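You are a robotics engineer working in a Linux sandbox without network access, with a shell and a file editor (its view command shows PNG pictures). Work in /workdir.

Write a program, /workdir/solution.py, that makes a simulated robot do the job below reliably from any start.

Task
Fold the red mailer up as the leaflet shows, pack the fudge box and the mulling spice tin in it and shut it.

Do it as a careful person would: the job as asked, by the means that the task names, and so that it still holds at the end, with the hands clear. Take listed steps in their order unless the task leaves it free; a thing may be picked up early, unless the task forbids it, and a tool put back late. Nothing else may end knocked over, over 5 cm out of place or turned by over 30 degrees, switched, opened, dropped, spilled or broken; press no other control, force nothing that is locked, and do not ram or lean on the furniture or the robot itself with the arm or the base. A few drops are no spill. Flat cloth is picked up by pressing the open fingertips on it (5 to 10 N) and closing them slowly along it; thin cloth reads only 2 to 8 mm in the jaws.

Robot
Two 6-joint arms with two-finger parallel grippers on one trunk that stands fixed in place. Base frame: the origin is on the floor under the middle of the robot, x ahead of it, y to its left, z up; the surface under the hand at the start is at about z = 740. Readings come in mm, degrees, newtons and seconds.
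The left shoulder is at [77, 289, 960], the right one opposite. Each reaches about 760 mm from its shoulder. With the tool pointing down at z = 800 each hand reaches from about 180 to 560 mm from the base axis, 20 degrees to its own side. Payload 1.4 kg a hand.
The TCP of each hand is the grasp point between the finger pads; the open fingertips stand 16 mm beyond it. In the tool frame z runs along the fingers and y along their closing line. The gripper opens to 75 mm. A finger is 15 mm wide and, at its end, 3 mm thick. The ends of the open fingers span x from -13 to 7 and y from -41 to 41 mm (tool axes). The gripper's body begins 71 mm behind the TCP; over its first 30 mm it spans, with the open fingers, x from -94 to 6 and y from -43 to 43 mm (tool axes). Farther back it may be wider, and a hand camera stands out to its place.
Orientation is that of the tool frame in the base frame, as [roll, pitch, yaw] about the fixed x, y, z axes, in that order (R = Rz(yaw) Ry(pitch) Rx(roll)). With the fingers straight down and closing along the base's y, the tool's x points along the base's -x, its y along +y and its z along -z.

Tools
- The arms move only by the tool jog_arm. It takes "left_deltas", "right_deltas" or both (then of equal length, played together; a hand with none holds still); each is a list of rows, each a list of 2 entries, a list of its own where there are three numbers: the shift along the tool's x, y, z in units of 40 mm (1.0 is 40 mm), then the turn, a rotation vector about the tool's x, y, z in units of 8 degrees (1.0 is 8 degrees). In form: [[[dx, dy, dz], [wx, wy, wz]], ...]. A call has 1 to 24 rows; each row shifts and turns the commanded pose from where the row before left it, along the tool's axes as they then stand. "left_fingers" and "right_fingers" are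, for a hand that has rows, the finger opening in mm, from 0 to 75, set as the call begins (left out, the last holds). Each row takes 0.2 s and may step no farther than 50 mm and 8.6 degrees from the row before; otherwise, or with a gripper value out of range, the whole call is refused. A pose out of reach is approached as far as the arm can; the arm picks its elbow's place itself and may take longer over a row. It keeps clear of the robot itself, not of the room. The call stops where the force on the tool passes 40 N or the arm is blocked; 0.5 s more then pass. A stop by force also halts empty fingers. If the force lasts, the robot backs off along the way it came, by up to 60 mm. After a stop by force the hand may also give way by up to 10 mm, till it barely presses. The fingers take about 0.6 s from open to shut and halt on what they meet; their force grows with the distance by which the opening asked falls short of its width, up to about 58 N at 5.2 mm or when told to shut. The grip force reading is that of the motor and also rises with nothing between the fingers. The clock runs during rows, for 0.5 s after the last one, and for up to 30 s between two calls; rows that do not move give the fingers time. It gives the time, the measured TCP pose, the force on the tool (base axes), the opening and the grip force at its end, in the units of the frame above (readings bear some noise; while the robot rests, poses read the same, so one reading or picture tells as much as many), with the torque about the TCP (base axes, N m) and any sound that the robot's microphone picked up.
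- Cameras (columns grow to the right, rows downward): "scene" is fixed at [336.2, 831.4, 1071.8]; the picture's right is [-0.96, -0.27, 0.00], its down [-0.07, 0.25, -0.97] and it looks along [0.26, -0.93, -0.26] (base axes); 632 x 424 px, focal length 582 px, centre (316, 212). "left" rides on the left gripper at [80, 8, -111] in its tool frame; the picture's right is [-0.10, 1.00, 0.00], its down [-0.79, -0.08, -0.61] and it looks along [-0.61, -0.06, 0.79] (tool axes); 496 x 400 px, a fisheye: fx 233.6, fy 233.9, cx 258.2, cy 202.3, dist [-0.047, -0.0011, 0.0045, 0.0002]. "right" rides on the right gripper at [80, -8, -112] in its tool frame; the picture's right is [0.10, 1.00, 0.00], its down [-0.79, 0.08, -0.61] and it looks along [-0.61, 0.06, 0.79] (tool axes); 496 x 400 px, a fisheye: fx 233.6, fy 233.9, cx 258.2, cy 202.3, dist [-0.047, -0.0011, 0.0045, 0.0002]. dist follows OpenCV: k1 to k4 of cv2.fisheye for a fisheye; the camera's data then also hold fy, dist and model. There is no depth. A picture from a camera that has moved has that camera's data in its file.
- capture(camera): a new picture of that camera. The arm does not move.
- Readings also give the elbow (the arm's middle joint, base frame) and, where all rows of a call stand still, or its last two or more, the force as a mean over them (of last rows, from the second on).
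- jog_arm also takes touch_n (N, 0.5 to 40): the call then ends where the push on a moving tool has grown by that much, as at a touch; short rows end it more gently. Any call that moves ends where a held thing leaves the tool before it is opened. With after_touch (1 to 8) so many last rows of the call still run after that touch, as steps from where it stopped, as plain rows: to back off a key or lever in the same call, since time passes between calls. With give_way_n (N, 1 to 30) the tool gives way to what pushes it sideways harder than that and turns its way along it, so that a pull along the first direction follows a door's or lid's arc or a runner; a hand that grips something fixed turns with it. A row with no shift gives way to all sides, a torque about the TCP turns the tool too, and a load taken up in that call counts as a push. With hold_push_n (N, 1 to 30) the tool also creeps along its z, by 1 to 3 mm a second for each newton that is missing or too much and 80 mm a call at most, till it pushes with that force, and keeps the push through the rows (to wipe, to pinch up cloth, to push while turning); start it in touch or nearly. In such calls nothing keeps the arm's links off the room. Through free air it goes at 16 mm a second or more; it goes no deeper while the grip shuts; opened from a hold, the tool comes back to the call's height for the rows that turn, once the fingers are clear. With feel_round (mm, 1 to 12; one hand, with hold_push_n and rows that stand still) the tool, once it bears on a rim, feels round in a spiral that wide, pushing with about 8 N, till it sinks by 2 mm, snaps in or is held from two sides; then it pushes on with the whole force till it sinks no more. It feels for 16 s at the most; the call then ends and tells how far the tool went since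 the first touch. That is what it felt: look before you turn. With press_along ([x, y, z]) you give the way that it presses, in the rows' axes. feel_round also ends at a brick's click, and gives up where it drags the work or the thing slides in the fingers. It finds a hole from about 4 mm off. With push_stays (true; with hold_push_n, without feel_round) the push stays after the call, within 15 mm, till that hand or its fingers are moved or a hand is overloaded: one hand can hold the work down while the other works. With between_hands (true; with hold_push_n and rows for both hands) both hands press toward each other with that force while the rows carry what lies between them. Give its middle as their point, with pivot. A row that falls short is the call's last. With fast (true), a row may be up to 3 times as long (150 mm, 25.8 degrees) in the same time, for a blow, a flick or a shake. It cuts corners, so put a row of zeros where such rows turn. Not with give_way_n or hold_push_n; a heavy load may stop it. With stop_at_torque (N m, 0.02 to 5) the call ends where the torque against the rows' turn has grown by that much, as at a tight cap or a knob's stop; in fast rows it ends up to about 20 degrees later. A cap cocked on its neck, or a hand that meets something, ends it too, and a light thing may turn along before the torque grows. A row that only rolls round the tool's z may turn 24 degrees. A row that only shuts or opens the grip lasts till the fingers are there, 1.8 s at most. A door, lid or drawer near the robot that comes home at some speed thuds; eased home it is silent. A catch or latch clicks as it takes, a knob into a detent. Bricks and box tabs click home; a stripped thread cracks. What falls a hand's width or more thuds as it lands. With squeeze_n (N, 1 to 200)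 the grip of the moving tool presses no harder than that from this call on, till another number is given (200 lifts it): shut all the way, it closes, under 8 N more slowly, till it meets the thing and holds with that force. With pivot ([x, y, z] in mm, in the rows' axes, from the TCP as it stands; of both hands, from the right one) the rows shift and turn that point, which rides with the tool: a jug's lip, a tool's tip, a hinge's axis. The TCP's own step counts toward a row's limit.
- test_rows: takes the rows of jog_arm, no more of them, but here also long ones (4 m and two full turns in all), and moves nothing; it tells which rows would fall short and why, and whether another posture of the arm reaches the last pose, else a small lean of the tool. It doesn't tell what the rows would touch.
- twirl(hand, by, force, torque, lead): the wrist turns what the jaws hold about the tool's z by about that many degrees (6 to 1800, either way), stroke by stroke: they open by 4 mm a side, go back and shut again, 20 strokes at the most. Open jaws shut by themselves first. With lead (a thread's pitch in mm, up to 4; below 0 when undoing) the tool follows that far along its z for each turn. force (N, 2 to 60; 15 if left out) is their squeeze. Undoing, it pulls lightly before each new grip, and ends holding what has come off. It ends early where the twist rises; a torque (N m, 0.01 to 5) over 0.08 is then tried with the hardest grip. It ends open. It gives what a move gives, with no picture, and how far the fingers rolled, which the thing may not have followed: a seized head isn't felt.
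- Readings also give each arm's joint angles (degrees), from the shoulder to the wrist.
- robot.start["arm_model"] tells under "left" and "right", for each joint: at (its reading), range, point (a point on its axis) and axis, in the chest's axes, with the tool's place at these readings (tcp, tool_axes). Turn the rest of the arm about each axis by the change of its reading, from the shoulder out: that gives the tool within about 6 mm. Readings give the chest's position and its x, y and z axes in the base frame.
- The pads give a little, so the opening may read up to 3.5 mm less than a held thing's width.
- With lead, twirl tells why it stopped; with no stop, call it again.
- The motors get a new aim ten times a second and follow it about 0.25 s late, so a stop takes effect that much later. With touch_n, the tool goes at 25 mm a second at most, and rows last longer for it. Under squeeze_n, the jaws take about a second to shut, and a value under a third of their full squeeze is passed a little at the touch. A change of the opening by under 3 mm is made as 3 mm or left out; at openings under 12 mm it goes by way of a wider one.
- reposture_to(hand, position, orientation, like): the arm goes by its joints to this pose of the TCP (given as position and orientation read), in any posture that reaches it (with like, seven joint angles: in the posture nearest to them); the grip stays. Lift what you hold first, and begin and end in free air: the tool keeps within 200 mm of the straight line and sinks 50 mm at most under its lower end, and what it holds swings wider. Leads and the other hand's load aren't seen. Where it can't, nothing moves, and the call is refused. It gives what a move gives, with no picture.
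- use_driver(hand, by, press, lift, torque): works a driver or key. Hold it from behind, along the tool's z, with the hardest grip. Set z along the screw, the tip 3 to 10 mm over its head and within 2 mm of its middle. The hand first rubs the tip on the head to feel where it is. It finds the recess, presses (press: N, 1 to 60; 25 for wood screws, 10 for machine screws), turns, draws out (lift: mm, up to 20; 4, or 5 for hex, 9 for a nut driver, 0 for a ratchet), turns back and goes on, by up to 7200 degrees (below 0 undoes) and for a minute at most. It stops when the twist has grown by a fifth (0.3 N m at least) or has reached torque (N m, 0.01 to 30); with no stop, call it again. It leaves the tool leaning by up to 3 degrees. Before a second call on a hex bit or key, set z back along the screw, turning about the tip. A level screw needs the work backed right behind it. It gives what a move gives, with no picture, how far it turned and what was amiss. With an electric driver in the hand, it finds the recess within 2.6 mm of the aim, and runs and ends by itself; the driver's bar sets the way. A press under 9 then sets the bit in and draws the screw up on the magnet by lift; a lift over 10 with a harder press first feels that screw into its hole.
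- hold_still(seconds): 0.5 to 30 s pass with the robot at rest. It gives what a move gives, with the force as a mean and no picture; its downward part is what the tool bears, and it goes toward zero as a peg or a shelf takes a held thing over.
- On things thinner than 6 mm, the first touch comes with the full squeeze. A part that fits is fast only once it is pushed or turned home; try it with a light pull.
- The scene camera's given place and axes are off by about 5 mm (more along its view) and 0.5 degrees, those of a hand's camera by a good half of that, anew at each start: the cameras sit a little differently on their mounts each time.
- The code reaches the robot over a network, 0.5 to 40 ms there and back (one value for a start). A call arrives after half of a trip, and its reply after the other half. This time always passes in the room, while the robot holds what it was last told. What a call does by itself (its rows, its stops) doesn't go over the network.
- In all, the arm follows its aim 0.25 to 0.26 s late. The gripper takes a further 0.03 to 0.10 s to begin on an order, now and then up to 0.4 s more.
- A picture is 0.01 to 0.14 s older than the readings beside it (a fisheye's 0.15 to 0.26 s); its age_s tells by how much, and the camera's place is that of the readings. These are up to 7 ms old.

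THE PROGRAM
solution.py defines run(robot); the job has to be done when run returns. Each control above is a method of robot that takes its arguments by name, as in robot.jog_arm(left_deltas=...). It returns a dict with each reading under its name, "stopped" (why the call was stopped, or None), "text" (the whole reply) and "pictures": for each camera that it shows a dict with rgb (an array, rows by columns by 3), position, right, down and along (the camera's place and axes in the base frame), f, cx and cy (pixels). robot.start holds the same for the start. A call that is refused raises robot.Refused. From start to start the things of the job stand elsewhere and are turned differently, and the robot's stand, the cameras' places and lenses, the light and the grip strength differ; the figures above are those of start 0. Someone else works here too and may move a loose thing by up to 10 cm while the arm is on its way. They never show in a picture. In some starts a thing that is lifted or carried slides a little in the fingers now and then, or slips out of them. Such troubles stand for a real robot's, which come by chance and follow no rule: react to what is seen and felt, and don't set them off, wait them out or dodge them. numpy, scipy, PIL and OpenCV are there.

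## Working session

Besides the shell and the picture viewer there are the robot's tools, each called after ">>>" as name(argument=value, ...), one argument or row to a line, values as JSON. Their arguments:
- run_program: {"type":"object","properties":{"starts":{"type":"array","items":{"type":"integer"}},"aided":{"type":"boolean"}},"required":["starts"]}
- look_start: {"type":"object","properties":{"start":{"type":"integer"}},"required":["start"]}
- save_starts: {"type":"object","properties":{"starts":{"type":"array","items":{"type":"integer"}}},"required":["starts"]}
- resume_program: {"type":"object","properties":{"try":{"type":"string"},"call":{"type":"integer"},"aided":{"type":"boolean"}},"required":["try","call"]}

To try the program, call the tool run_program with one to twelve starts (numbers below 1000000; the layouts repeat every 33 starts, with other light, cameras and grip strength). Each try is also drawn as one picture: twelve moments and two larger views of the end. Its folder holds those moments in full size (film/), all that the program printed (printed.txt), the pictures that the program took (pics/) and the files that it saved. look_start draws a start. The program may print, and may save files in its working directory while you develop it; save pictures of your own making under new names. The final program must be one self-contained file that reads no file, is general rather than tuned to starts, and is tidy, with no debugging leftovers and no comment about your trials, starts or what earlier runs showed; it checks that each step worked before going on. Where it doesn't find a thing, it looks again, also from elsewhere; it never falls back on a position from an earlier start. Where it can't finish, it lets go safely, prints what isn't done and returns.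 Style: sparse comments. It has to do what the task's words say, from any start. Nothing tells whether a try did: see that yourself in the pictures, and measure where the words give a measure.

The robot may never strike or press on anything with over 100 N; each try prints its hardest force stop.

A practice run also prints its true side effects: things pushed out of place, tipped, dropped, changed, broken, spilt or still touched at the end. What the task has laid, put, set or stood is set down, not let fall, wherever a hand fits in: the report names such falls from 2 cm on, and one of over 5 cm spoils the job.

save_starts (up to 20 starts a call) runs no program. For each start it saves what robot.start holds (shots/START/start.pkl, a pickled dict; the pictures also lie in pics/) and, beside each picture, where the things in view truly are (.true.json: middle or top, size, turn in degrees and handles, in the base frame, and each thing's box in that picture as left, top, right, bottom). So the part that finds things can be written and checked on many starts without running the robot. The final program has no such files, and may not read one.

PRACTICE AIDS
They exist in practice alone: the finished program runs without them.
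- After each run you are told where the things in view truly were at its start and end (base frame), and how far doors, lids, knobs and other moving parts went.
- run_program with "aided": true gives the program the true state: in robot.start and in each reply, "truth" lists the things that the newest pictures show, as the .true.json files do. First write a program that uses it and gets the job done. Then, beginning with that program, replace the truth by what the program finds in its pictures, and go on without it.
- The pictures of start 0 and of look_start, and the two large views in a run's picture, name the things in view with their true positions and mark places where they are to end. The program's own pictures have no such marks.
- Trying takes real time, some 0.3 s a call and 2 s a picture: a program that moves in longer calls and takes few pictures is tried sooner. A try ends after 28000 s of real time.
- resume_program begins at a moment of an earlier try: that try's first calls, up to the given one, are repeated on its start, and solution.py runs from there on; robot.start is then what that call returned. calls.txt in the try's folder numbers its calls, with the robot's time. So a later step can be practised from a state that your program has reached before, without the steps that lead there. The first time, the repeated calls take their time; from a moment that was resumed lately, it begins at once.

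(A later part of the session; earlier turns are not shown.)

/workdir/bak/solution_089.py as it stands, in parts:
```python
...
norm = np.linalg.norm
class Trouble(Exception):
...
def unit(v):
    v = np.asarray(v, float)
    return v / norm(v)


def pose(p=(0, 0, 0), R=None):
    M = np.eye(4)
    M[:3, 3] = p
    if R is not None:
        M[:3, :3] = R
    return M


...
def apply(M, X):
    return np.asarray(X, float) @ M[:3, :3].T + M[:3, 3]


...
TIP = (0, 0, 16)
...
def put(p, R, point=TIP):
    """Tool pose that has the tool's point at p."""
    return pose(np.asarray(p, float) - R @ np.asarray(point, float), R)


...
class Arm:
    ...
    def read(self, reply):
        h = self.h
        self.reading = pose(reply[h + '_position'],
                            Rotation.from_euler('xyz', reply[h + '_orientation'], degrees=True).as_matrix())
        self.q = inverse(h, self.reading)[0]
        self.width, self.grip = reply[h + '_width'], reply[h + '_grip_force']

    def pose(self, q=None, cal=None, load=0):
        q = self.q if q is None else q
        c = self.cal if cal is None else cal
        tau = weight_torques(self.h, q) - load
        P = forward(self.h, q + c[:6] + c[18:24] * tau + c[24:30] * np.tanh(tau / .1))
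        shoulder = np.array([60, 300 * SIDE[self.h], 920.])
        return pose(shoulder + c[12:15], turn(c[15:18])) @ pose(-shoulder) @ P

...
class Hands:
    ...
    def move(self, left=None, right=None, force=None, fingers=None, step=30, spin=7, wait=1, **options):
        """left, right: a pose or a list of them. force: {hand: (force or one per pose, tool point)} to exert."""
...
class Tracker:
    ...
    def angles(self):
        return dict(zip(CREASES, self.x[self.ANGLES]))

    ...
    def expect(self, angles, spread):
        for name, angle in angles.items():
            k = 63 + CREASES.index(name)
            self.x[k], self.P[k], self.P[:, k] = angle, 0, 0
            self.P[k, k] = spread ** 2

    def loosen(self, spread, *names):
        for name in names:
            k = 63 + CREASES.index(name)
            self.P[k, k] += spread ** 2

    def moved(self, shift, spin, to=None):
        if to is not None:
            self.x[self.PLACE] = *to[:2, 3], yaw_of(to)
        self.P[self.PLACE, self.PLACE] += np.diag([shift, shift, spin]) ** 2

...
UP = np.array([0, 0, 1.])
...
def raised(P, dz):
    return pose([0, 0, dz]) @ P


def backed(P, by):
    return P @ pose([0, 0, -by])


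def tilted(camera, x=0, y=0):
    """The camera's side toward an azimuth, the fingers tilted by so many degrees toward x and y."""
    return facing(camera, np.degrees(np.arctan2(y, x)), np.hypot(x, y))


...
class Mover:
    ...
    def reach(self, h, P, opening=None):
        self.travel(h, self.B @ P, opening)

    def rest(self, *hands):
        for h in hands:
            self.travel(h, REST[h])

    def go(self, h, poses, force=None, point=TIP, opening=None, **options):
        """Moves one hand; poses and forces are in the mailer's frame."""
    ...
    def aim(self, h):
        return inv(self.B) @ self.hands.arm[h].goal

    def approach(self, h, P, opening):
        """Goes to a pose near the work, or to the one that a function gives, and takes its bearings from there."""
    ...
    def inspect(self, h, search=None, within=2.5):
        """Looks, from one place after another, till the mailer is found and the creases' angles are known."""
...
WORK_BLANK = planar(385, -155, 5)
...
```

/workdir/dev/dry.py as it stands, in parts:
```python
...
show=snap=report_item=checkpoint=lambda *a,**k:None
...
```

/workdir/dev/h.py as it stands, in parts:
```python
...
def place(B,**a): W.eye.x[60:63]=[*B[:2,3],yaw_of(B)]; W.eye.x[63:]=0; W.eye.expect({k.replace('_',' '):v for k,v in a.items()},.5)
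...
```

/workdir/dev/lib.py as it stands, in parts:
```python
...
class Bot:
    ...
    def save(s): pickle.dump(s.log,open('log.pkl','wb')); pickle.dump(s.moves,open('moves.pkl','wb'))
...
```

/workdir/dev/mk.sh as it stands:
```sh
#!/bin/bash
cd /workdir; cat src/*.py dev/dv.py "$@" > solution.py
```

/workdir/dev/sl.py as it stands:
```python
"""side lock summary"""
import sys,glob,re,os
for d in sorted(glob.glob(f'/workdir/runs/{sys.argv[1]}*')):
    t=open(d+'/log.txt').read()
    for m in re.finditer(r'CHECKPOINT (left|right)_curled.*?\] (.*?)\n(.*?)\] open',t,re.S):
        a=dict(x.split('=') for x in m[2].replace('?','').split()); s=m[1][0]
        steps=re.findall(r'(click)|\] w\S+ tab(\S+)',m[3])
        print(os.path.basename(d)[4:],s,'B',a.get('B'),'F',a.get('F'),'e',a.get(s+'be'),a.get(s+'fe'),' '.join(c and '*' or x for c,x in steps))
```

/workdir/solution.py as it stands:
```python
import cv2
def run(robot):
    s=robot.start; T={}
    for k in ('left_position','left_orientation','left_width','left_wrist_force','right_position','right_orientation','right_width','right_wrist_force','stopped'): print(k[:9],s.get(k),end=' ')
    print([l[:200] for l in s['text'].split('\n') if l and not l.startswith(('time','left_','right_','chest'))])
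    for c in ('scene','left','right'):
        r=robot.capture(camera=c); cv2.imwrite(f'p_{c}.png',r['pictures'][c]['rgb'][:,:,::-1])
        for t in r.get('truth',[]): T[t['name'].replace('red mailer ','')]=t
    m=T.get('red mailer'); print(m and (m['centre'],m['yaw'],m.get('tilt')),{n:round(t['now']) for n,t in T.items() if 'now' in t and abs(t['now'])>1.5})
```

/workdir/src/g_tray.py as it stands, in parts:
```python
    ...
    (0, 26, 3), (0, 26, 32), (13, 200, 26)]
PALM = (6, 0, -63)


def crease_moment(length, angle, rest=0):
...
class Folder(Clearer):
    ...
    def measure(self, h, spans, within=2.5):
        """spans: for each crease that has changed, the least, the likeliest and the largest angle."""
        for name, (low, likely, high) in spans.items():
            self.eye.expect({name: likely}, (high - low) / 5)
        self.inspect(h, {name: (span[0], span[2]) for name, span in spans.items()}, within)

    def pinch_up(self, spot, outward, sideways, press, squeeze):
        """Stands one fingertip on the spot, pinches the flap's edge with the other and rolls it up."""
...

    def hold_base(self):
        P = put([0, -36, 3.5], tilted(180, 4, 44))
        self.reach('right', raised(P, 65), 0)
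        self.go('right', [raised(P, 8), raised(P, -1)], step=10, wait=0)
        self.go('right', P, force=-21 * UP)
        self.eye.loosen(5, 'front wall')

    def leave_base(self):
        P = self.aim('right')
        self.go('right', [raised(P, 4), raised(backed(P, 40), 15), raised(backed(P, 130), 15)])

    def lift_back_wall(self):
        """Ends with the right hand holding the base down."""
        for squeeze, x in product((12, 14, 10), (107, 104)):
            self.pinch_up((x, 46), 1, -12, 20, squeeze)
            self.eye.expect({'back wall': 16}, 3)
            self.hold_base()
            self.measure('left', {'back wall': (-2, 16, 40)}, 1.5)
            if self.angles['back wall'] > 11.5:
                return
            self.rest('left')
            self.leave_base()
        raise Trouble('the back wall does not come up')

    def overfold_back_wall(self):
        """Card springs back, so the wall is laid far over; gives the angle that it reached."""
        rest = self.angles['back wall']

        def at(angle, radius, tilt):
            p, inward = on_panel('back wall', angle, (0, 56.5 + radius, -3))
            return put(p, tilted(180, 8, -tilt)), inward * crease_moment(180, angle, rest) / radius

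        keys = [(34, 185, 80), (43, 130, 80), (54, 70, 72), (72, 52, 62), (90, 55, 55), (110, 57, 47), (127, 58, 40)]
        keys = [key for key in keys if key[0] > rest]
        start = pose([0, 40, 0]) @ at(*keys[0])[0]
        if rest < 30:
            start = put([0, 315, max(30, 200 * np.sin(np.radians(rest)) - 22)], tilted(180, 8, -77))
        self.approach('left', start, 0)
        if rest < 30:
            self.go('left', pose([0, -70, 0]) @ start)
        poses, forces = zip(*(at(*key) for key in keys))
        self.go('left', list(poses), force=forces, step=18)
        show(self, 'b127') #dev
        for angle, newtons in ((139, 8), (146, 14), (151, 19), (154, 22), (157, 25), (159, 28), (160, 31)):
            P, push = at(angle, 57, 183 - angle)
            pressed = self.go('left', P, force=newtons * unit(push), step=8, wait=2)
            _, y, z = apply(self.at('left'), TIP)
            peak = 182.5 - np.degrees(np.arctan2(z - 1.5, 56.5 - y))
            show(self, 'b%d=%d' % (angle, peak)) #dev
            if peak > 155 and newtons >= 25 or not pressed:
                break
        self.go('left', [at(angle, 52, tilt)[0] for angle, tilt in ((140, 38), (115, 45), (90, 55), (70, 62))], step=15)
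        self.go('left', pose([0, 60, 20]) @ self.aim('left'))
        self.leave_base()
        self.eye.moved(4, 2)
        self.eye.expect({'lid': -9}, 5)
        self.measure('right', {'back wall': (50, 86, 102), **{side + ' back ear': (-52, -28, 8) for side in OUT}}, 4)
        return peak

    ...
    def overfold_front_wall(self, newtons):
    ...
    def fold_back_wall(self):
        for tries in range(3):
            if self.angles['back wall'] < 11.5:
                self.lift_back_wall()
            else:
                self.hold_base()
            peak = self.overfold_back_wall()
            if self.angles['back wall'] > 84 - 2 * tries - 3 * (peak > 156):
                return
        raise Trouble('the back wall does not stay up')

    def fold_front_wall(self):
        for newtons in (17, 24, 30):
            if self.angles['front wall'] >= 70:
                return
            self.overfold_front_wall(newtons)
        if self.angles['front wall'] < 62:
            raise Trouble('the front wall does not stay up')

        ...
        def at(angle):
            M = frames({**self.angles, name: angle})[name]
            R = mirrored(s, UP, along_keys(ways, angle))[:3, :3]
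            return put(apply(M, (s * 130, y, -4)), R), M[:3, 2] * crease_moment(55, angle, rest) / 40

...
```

```bash
cd /workdir
python - <<'EOF'
from PIL import Image
d='runs/093_start33015/'
a=Image.open(d+'p_right.png').convert('RGB').resize((992,800),Image.LANCZOS).crop((150,150,850,800))
b=Image.open(d+'p_left.png').convert('RGB').crop((0,60,200,260)).resize((650,650),Image.LANCZOS)
im=Image.new('RGB',(1350,650)); im.paste(a,(0,0)); im.paste(b,(700,0)); im.point(lambda v:int(255*(v/255)**.7)).save('dev/a.png')
EOF
```

```text
(no output)
```

View /workdir/dev/a.png

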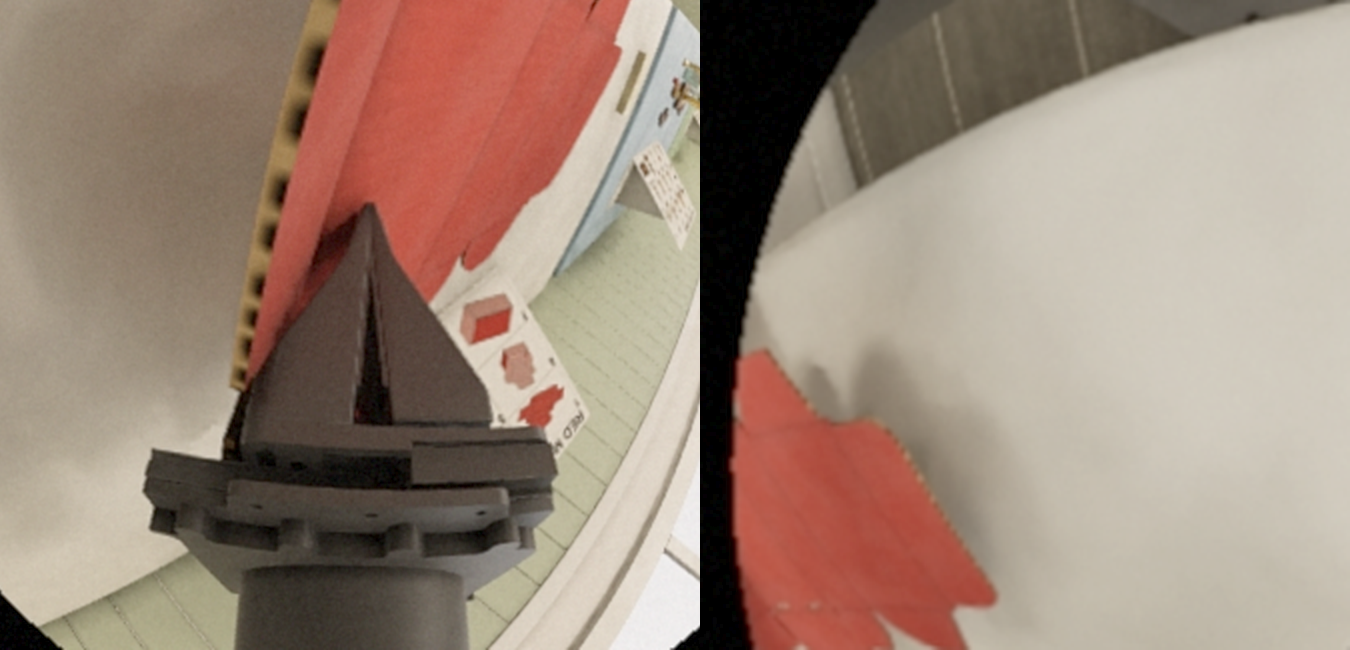

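```bash
cd /workdir && cp bak/solution_089.py solution.py
python dev/sl.py 088 | cut -c1-170; for r in 086 088; do for d in runs/${r}_*; do grep -h "CHECKPOINT \(lift_front_wall\|fold_back_wall\|fold_front_wall\)" $d/log.txt | sed 's/.*} \(\[[^]]*\]\).*/\1/' | tr '\n' ' '; grep -h "\] open" $d/log.txt | sed 's/.* e\(\[[^]]*\]\).*| \(.*\) |.*/\1 \2;/' | tr '\n' ' '; grep -h "CHECKPOINT fold_right_side" $d/log.txt | grep -o " [lr]t=[0-9]*" | tr -d '\n'; echo; done; done | cut -c1-200
```

```text
start38 l B 86 F 91 e 90 90 59.9,5.5 71.8,3.5 87.0,2.9 87.0,2.8 87.0,2.8 86.9,2.8 87.0,2.7 * * 85.8,0.6
start38 r B 88 F 90 e 90 90 61.1,5.1 70.5,3.5 * * 86.9,1.6
start40 l B 86 F 91 e 90 90 59.6,5.5 73.3,3.7 85.5,3.1 85.5,3.1 85.7,3.1 87.0,2.9 87.0,2.6 * * 86.0,0.6
start40 r B 88 F 90 e 90 90 60.3,5.2 73.8,3.6 85.4,3.1 87.1,2.8 87.0,2.6 87.0,2.6 86.9,2.4 * * 85.7,0.7
start44 l B 86 F 91 e 90 90 59.7,5.6 73.1,3.6 86.7,2.0 87.1,1.9 * * 87.0,1.8
start44 r B 88 F 91 e 90 90 59.6,5.8 73.9,3.5 * * 87.0,1.4
start51 l B 86 F 91 e 90 90 60.2,5.5 72.2,3.8 87.0,2.9 87.1,2.8 87.0,2.7 87.0,2.7 87.1,2.5 * * 85.9,0.6
start51 r B 88 F 91 e 90 90 58.1,7.2 74.5,3.5 * * 87.1,1.3
start56 l B 86 F 91 e 90 90 60.4,5.6 71.3,3.5 87.0,2.1 87.0,2.1 87.1,1.9 * * 87.1,1.9
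start56 r B 88 F 90 e 90 90 60.4,5.1 73.9,3.5 * * 85.7,1.4
start57 l B 86 F 91 e 90 90 60.7,5.6 71.8,3.5 87.1,2.0 87.1,2.0 * * 87.0,1.7
start57 r B 88 F 90 e 90 90 60.7,5.1 78.6,3.4 * * 86.9,1.8
start59 l B 86 F 91 e 90 90 58.5,6.1 71.3,3.5 * * 87.0,1.6
start59 r B 88 F 91 e 91 90 61.2,4.8 70.7,3.5 73.3,3.4 73.7,3.4 73.8,3.4 73.9,3.5 74.0,3.5 74.7,3.4 75.2,3.4 85.6,3.1 * * 86.5,0.7
start61 l B 86 F 91 e 90 90 61.7,4.7 71.0,3.5 * * 85.8,1.7
start61 r B 88 F 91 e 90 90 62.1,4.3 70.6,3.5 * * 86.9,1.5
start64 l B 86 F 90 e 90 90 61.5,4.6 71.1,3.5 86.9,3.1 87.0,3.0 87.0,2.2 87.0,2.1 * * 87.0,1.8
start64 r B 88 F 90 e 90 90 60.0,5.3 70.6,3.5 * * 87.0,1.7
start65 l B 86 F 91 e 90 90 60.7,5.0 71.3,3.5 84.8,3.1 85.0,3.1 85.1,3.1 86.9,2.9 * * 87.0,1.7
start65 r B 88 F 91 e 90 90 62.0,4.4 70.5,3.5 87.0,2.0 86.9,2.0 * * 87.0,1.8
start66 l B 86 F 91 e 90 90 61.3,5.0 73.6,3.6 86.7,2.4 86.9,2.3 87.0,2.2 87.0,2.2 87.1,2.1 * * 86.9,0.7
start66 r B 88 F 91 e 90 90 60.0,6.2 70.9,3.5 87.0,2.0 87.1,2.0 * * 87.1,1.9
start86 l B 86 F 90 e 90 90 59.4,5.7 73.6,3.5 87.0,2.7 87.1,2.6 87.1,2.5 87.1,2.5 86.9,2.4 * * 85.7,0.6
start86 r B 88 F 90 e 90 90 59.9,6.2 73.9,3.5 * * 87.0,1.8
[382 -152 2] [379 -151 1] [376 -162 4] [0 0 0] B=88 li=87 lt=92; [-2 -4 -3] ri=89 rt=90;  lt=92 rt=90
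[376 -152 3] [370 -152 3] [367 -164 3] [3 -2 -1] li=90 lt=90; [-2 -2 0] ri=90 rt=90;  lt=89 rt=90
[376 -153 3] [372 -152 3] [372 -163 4] [3 -4 -3] li=89 lt=90; [-4 -2 1] ;  lt=90 rt=90
[376 -153 4] [371 -151 3] [371 -165 3] [3 -3 -1] li=88; [-4 -3 1] ;  lt=91 rt=90
[369 -156 2] [365 -153 2] [366 -166 3] [7 -3 0] li=90 lt=90; [-2 1 2] ;  lt=89 rt=90
[373 -152 3] [370 -147 3] [365 -159 4] [2 -1 2] ; [-3 -3 -1] ri=89 rt=91;  lt=90 rt=91
[379 -150 4] [376 -144 4] [375 -154 7] [3 -4 -2] li=90 lt=89; [-4 0 2] ri=90 rt=90;  lt=88 rt=90
[380 -152 4] [375 -149 3] [376 -156 4] [0 0 1] B=86; [0 -2 1] ri=89 rt=90;  lt=90 rt=90
[378 -153 3] [375 -148 3] [377 -160 3] [2 -1 2] ; [-2 -3 0] ;  lt=91 rt=91
[380 -150 5] [372 -149 4] [372 -160 4] [2 0 0] li=89 lt=91; [1 -5 -1] ri=88 rt=91;  lt=90 rt=91
[378 -156 4] [375 -155 3] [377 -166 4] [1 -2 1] li=90 lt=90; [-5 -2 1] ri=90 rt=90;  lt=90 rt=90
[374 -160 2] [369 -153 2] [368 -165 1] [3 -2 -1] B=84 li=91 lt=90; [-5 -7 -3] ri=89 rt=90;  lt=89 rt=90
[379 -154 4] [375 -149 3] [373 -152 6] [1 -3 -1] ; [-2 -4 0] ri=89 rt=90;  lt=92 rt=90
[374 -157 2] [368 -158 2] [366 -169 3] [1 -2 -1] ; [-4 -3 -2] ;  lt=91 rt=91
[386 -147 11] [380 -145 10] [380 -155 9] [2 -3 -1] B=88 li=89 lt=91; [-1 -4 -1] ri=89 rt=90;  lt=90 rt=91
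[389 -157 6] [385 -155 6] [383 -165 6] [1 -2 -1] ; [1 -3 -1] ri=89 rt=90;  lt=90 rt=90
[388 -155 7] [385 -152 7] [383 -165 8] [-3 -3 -1] B=88 li=89 lt=91; [1 -2 1] ri=89 rt=90;  lt=91 rt=90
[374 -154 6] [369 -154 6] [368 -163 6] [4 -3 0] li=89 lt=91; [-1 -3 0] ri=89 rt=90;  lt=91 rt=90
[379 -153 3] [374 -150 3] [373 -165 5] [-1 -4 -2] li=89 lt=90; [-1 0 1] ;  lt=91 rt=90
[382 -160 4] [370 -163 4] [370 -174 5] [1 -4 -1] li=89 lt=91; [-2 -5 -3] ri=89 rt=91;  lt=90 rt=91
[386 -157 6] [380 -157 6] [377 -152 8] [2 0 2] B=87 li=90 lt=90; [-1 -6 -4] ri=89 rt=90;  lt=90 rt=90
[376 -154 3] [373 -147 3] [373 -157 3] [1 0 2] B=88 li=90 lt=90; [-6 -3 2] ri=90 rt=90;  lt=90 rt=90
[385 -156 5] [381 -156 5] [382 -167 5] [1 -3 -1] li=89; [-3 -1 2] ri=90 rt=90;  lt=90 rt=90
[385 -158 6] [372 -161 5] [371 -169 6] [1 -2 1] ; [-1 -5 -3] ri=88 rt=91;  lt=90 rt=91
```

```bash
cd /workdir && python - <<'EOF'
def sub(f,a,b):
    s=open(f).read(); assert s.count(a)==1,(f,a,s.count(a)); open(f,'w').write(s.replace(a,b))
f='src/g_tray.py'
sub(f,'''    def hold_base(self):
        P = put([0, -36, 3.5], tilted(180, 4, 44))
        self.reach('right', raised(P, 65), 0)
        self.go('right', [raised(P, 8), raised(P, -1)], step=10, wait=0)
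        self.go('right', P, force=-21 * UP)
        self.eye.loosen(5, 'front wall')

    def leave_base(self):
        P = self.aim('right')
        self.go('right', [raised(P, 4), raised(backed(P, 40), 15), raised(backed(P, 130), 15)])

    def lift_back_wall(self):
        """Ends with the right hand holding the base down."""
        for squeeze, x in product((12, 14, 10), (107, 104)):
            self.pinch_up((x, 46), 1, -12, 20, squeeze)
            self.eye.expect({'back wall': 16}, 3)
            self.hold_base()
            self.measure('left', {'back wall': (-2, 16, 40)}, 1.5)
            if self.angles['back wall'] > 11.5:
                return
            self.rest('left')
            self.leave_base()
        raise Trouble('the back wall does not come up')
''','''    def hold_base(self):
        P = put([0, -41, 3.5], STEEP)
        self.reach('right', raised(P, 75), 0)
        self.go('right', [raised(P, 8), raised(P, -1)], step=10, wait=0)
        self.go('right', P, force=-11 * UP)
        self.eye.loosen(5, 'front wall')

    def lean_on_base(self, R, newtons):
        self.go('right', put(apply(self.aim('right'), TIP), R), force=-newtons * UP, spin=5)
        show(self, 'lean', ['right']) #dev

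    def leave_base(self):
        self.go('right', [raised(self.aim('right'), z) for z in (4, 30, 75)])

    def slide_back(self):
        """The fingertips on its base slide a blank that has strayed back to the working place."""
        for _ in range(3):
            shift = (WORK_BLANK - self.B)[:3, 3]
            if norm(shift) < 45:
                return
            self.rest('left')
            self.hold_base()
            self.hands.move(right=pose(shift) @ self.hands.arm['right'].goal, step=22,
                            force={'right': (11 * (.55 * unit(shift) - UP), TIP)})
            self.go('right', self.at('right'), force=-8 * UP)
            self.eye.moved(14, 6, pose(shift) @ self.B)
            show(self, 'slid', ['right']) #dev
            self.inspect('left')
            self.leave_base()

    def lift_back_wall(self):
        for squeeze, x in product((12, 14, 10), (107, 104)):
            self.pinch_up((x, 46), 1, -12, 20, squeeze)
            self.eye.expect({'back wall': 16}, 3)
            self.hold_base()
            self.measure('left', {'back wall': (-2, 16, 40)}, 1.5)
            self.leave_base()
            self.slide_back()
            if self.angles['back wall'] > 11.5:
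                return
            self.rest('left')
        raise Trouble('the back wall does not come up')
''')
sub(f,'''        self.approach('left', start, 0)
        if rest < 30:
''','''        self.hold_base()
        self.lean_on_base(tilted(180, 4, 44), 21)
        self.approach('left', start, 0)
        if rest < 30:
''')
sub(f,'''        self.go('left', pose([0, 60, 20]) @ self.aim('left'))
        self.leave_base()
''','''        self.go('left', pose([0, 60, 20]) @ self.aim('left'))
        self.lean_on_base(STEEP, 10)
        self.leave_base()
''')
sub(f,'''        for tries in range(3):
            if self.angles['back wall'] < 11.5:
                self.lift_back_wall()
            else:
                self.hold_base()
            peak''','''        for tries in range(3):
            self.slide_back()
            if self.angles['back wall'] < 11.5:
                self.lift_back_wall()
            peak''')
sub(f,'''                return
            self.overfold_front_wall(newtons)''','''                return
            self.slide_back()
            self.overfold_front_wall(newtons)''')
sub(f,'''PALM = (6, 0, -63)
''','''PALM = (6, 0, -63)
STEEP = tilted(180, 4, 26)  # a hand that leans farther can catch the front wall's edge and lift the blank
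''')
EOF
echo "def run(robot): go_on(robot)" > dev/r.py; dev/mk.sh dev/r.py; python -m py_compile solution.py; head -30 dev/dry.py; timeout 550 python dev/dry.py 2 2>&1 | tail -22 | cut -c1-170
```

```text
"""Kinematic dry run: python dev/dry.py start [start...]"""
import glob,pickle,json,sys,time,traceback
import os; os.chdir('/workdir')
for f in sorted(glob.glob('src/*.py')): exec(compile(open(f).read(),f,'exec'))
np.set_printoptions(precision=0, suppress=True, linewidth=220)
V='-v' in sys.argv
say=lambda *a:print('   ',*a)
show=snap=report_item=checkpoint=lambda *a,**k:None
CAL_MEAN[12:]=0; tab_text=vec=lambda *a:''
class Fake:
    class Refused(Exception): pass
    def __init__(s,st):
        s.start=st; s.r={k:v for k,v in st.items() if k!='pictures'}; s.t=0; s.n=0; s.pics=0; s.closed={h:0 for h in HANDS}; s.worst={}; s.tag=''; s.leaf=None
        s.P={h:pose(st[h+'_position'],Rotation.from_euler('xyz',st[h+'_orientation'],degrees=True).as_matrix()) for h in HANDS}
    def note(s,k,v):
        k+=' '+s.where*(('leaf' in k or 'arms' in k) and '-1' not in sys.argv)
        if v<s.worst.get(k,(1e9,))[0]: s.worst[k]=(round(v),s.where)
    def jog_arm(s,**o):
        s.n+=1; s.r['text']=''; s.r['stopped']=None; f=sys._getframe()
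        while f and f.f_code.co_name in ('jog_arm','send','move','go','travel','reach','approach','settle','grip','insist','inspect','measure','rest'): f=f.f_back
        s.where=f'{f.f_code.co_name}:{f.f_lineno}'
        for h in HANDS:
            if h+'_fingers' in o:
                w=o[h+'_fingers']; s.r[h+'_width']=max(w,s.closed[h]) if o.get('squeeze_n',200)<200 else w
                if w==13: s.r['text']='click'
        for i in range(max(len(o.get(h+'_deltas',[])) for h in HANDS)):
            s.t+=.2; b={}
            for h in HANDS:
                if h+'_deltas' in o: d=o[h+'_deltas'][i]; s.P[h]=s.P[h]@nudge(np.r_[np.array(d[0])*40,np.array(d[1])*8])
                q,m=inverse(h,s.P[h]); b[h]=arm_balls(h,q,s.r[h+'_width'])
start 2 [394.  55. -88.]
survey t=27 n=9 pics=9 cpu=1 {'joint ': (9, 'survey:79')}
odule>
    f()
    ~^^
  File "src/f_items.py", line 223, in set_both_aside
    self.set_aside(name)
    ~~~~~~~~~~~~~~^^^^^^
  File "src/f_items.py", line 204, in set_aside
    G, item = self.pick(h, name)
              ~~~~~~~~~^^^^^^^^^
  File "/workdir/dev/dry.py", line 59, in pick
    def pick(self,h,name): self.hands.robot.closed[h]=ITEMS[name]['size'][1]; return _pick(self,h,name)
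                                                                                     ~~~~~^^^^^^^^^^^^^
  File "src/f_items.py", line 179, in pick
    place, in_tray = self.place_of(name), self.lying[name]['floor'] > TABLE
                                          ~~~~~~~~~~~~~~~~^^^^^^^^^
KeyError: 'floor'
```

```bash
cd /workdir && ls && wc -l src/*.py && ls dev
```

```text
__pycache__
bak
dev
pics
runs
shots
solution.py
src
start0
   444 src/a_core.py
    67 src/b_shapes.py
   102 src/c_mailer.py
   396 src/d_sight.py
   176 src/e_motion.py
   282 src/f_items.py
   407 src/g_tray.py
   277 src/h_lid.py
    65 src/i_run.py
  2216 total
a.png
b.png
bw.py
cal.pkl
draw.py
dry.py
dv.py
e1.py
e10.py
e11.py
e12.py
e13.py
e14.py
e15.py
e16.py
e17.py
e18.py
e19.py
e2.py
e20.py
e21.py
e22.py
e23.py
e24.py
e25.py
e26.py
e27.py
e28.py
e29.py
e3.py
e30.py
e31.py
e4.py
e40.py
e41.py
e42.py
e43.py
e44.py
e5.py
e6.py
e7.py
e8.py
e9.py
ex.py
final.sh
flat.py
h.py
ib.py
jump.py
l2.sh
leaf.pkl
leaf.py
lg.sh
lib.py
lid.py
lk.py
log.sh
mk.sh
mont.py
o1.py
old_a_core.py
old_c_mailer.py
old_dv.py
old_f_skills.py
old_h_lid.py
opt.py
p1.py
p10.py
p11.py
p12.py
p13.py
p14.py
p2.py
p3.py
p4.py
p5.py
p6.py
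p7.py
p8.py
p9.py
pl.py
probe.py
r.py
r2.py
sides.py
sl.py
sm.py
t1.py
t10.py
t11.py
t2.py
t20.py
t21.py
t22.py
t23.py
t3.py
t30.py
t31.py
t4.py
t40.py
t5.py
t50.py
t51.py
t52.py
t53.py
t54.py
t6.py
t60.py
t61.py
t62.py
t63.py
t64.py
t7.py
t8.py
t9.py
v.py
vis.py
walls.py
```

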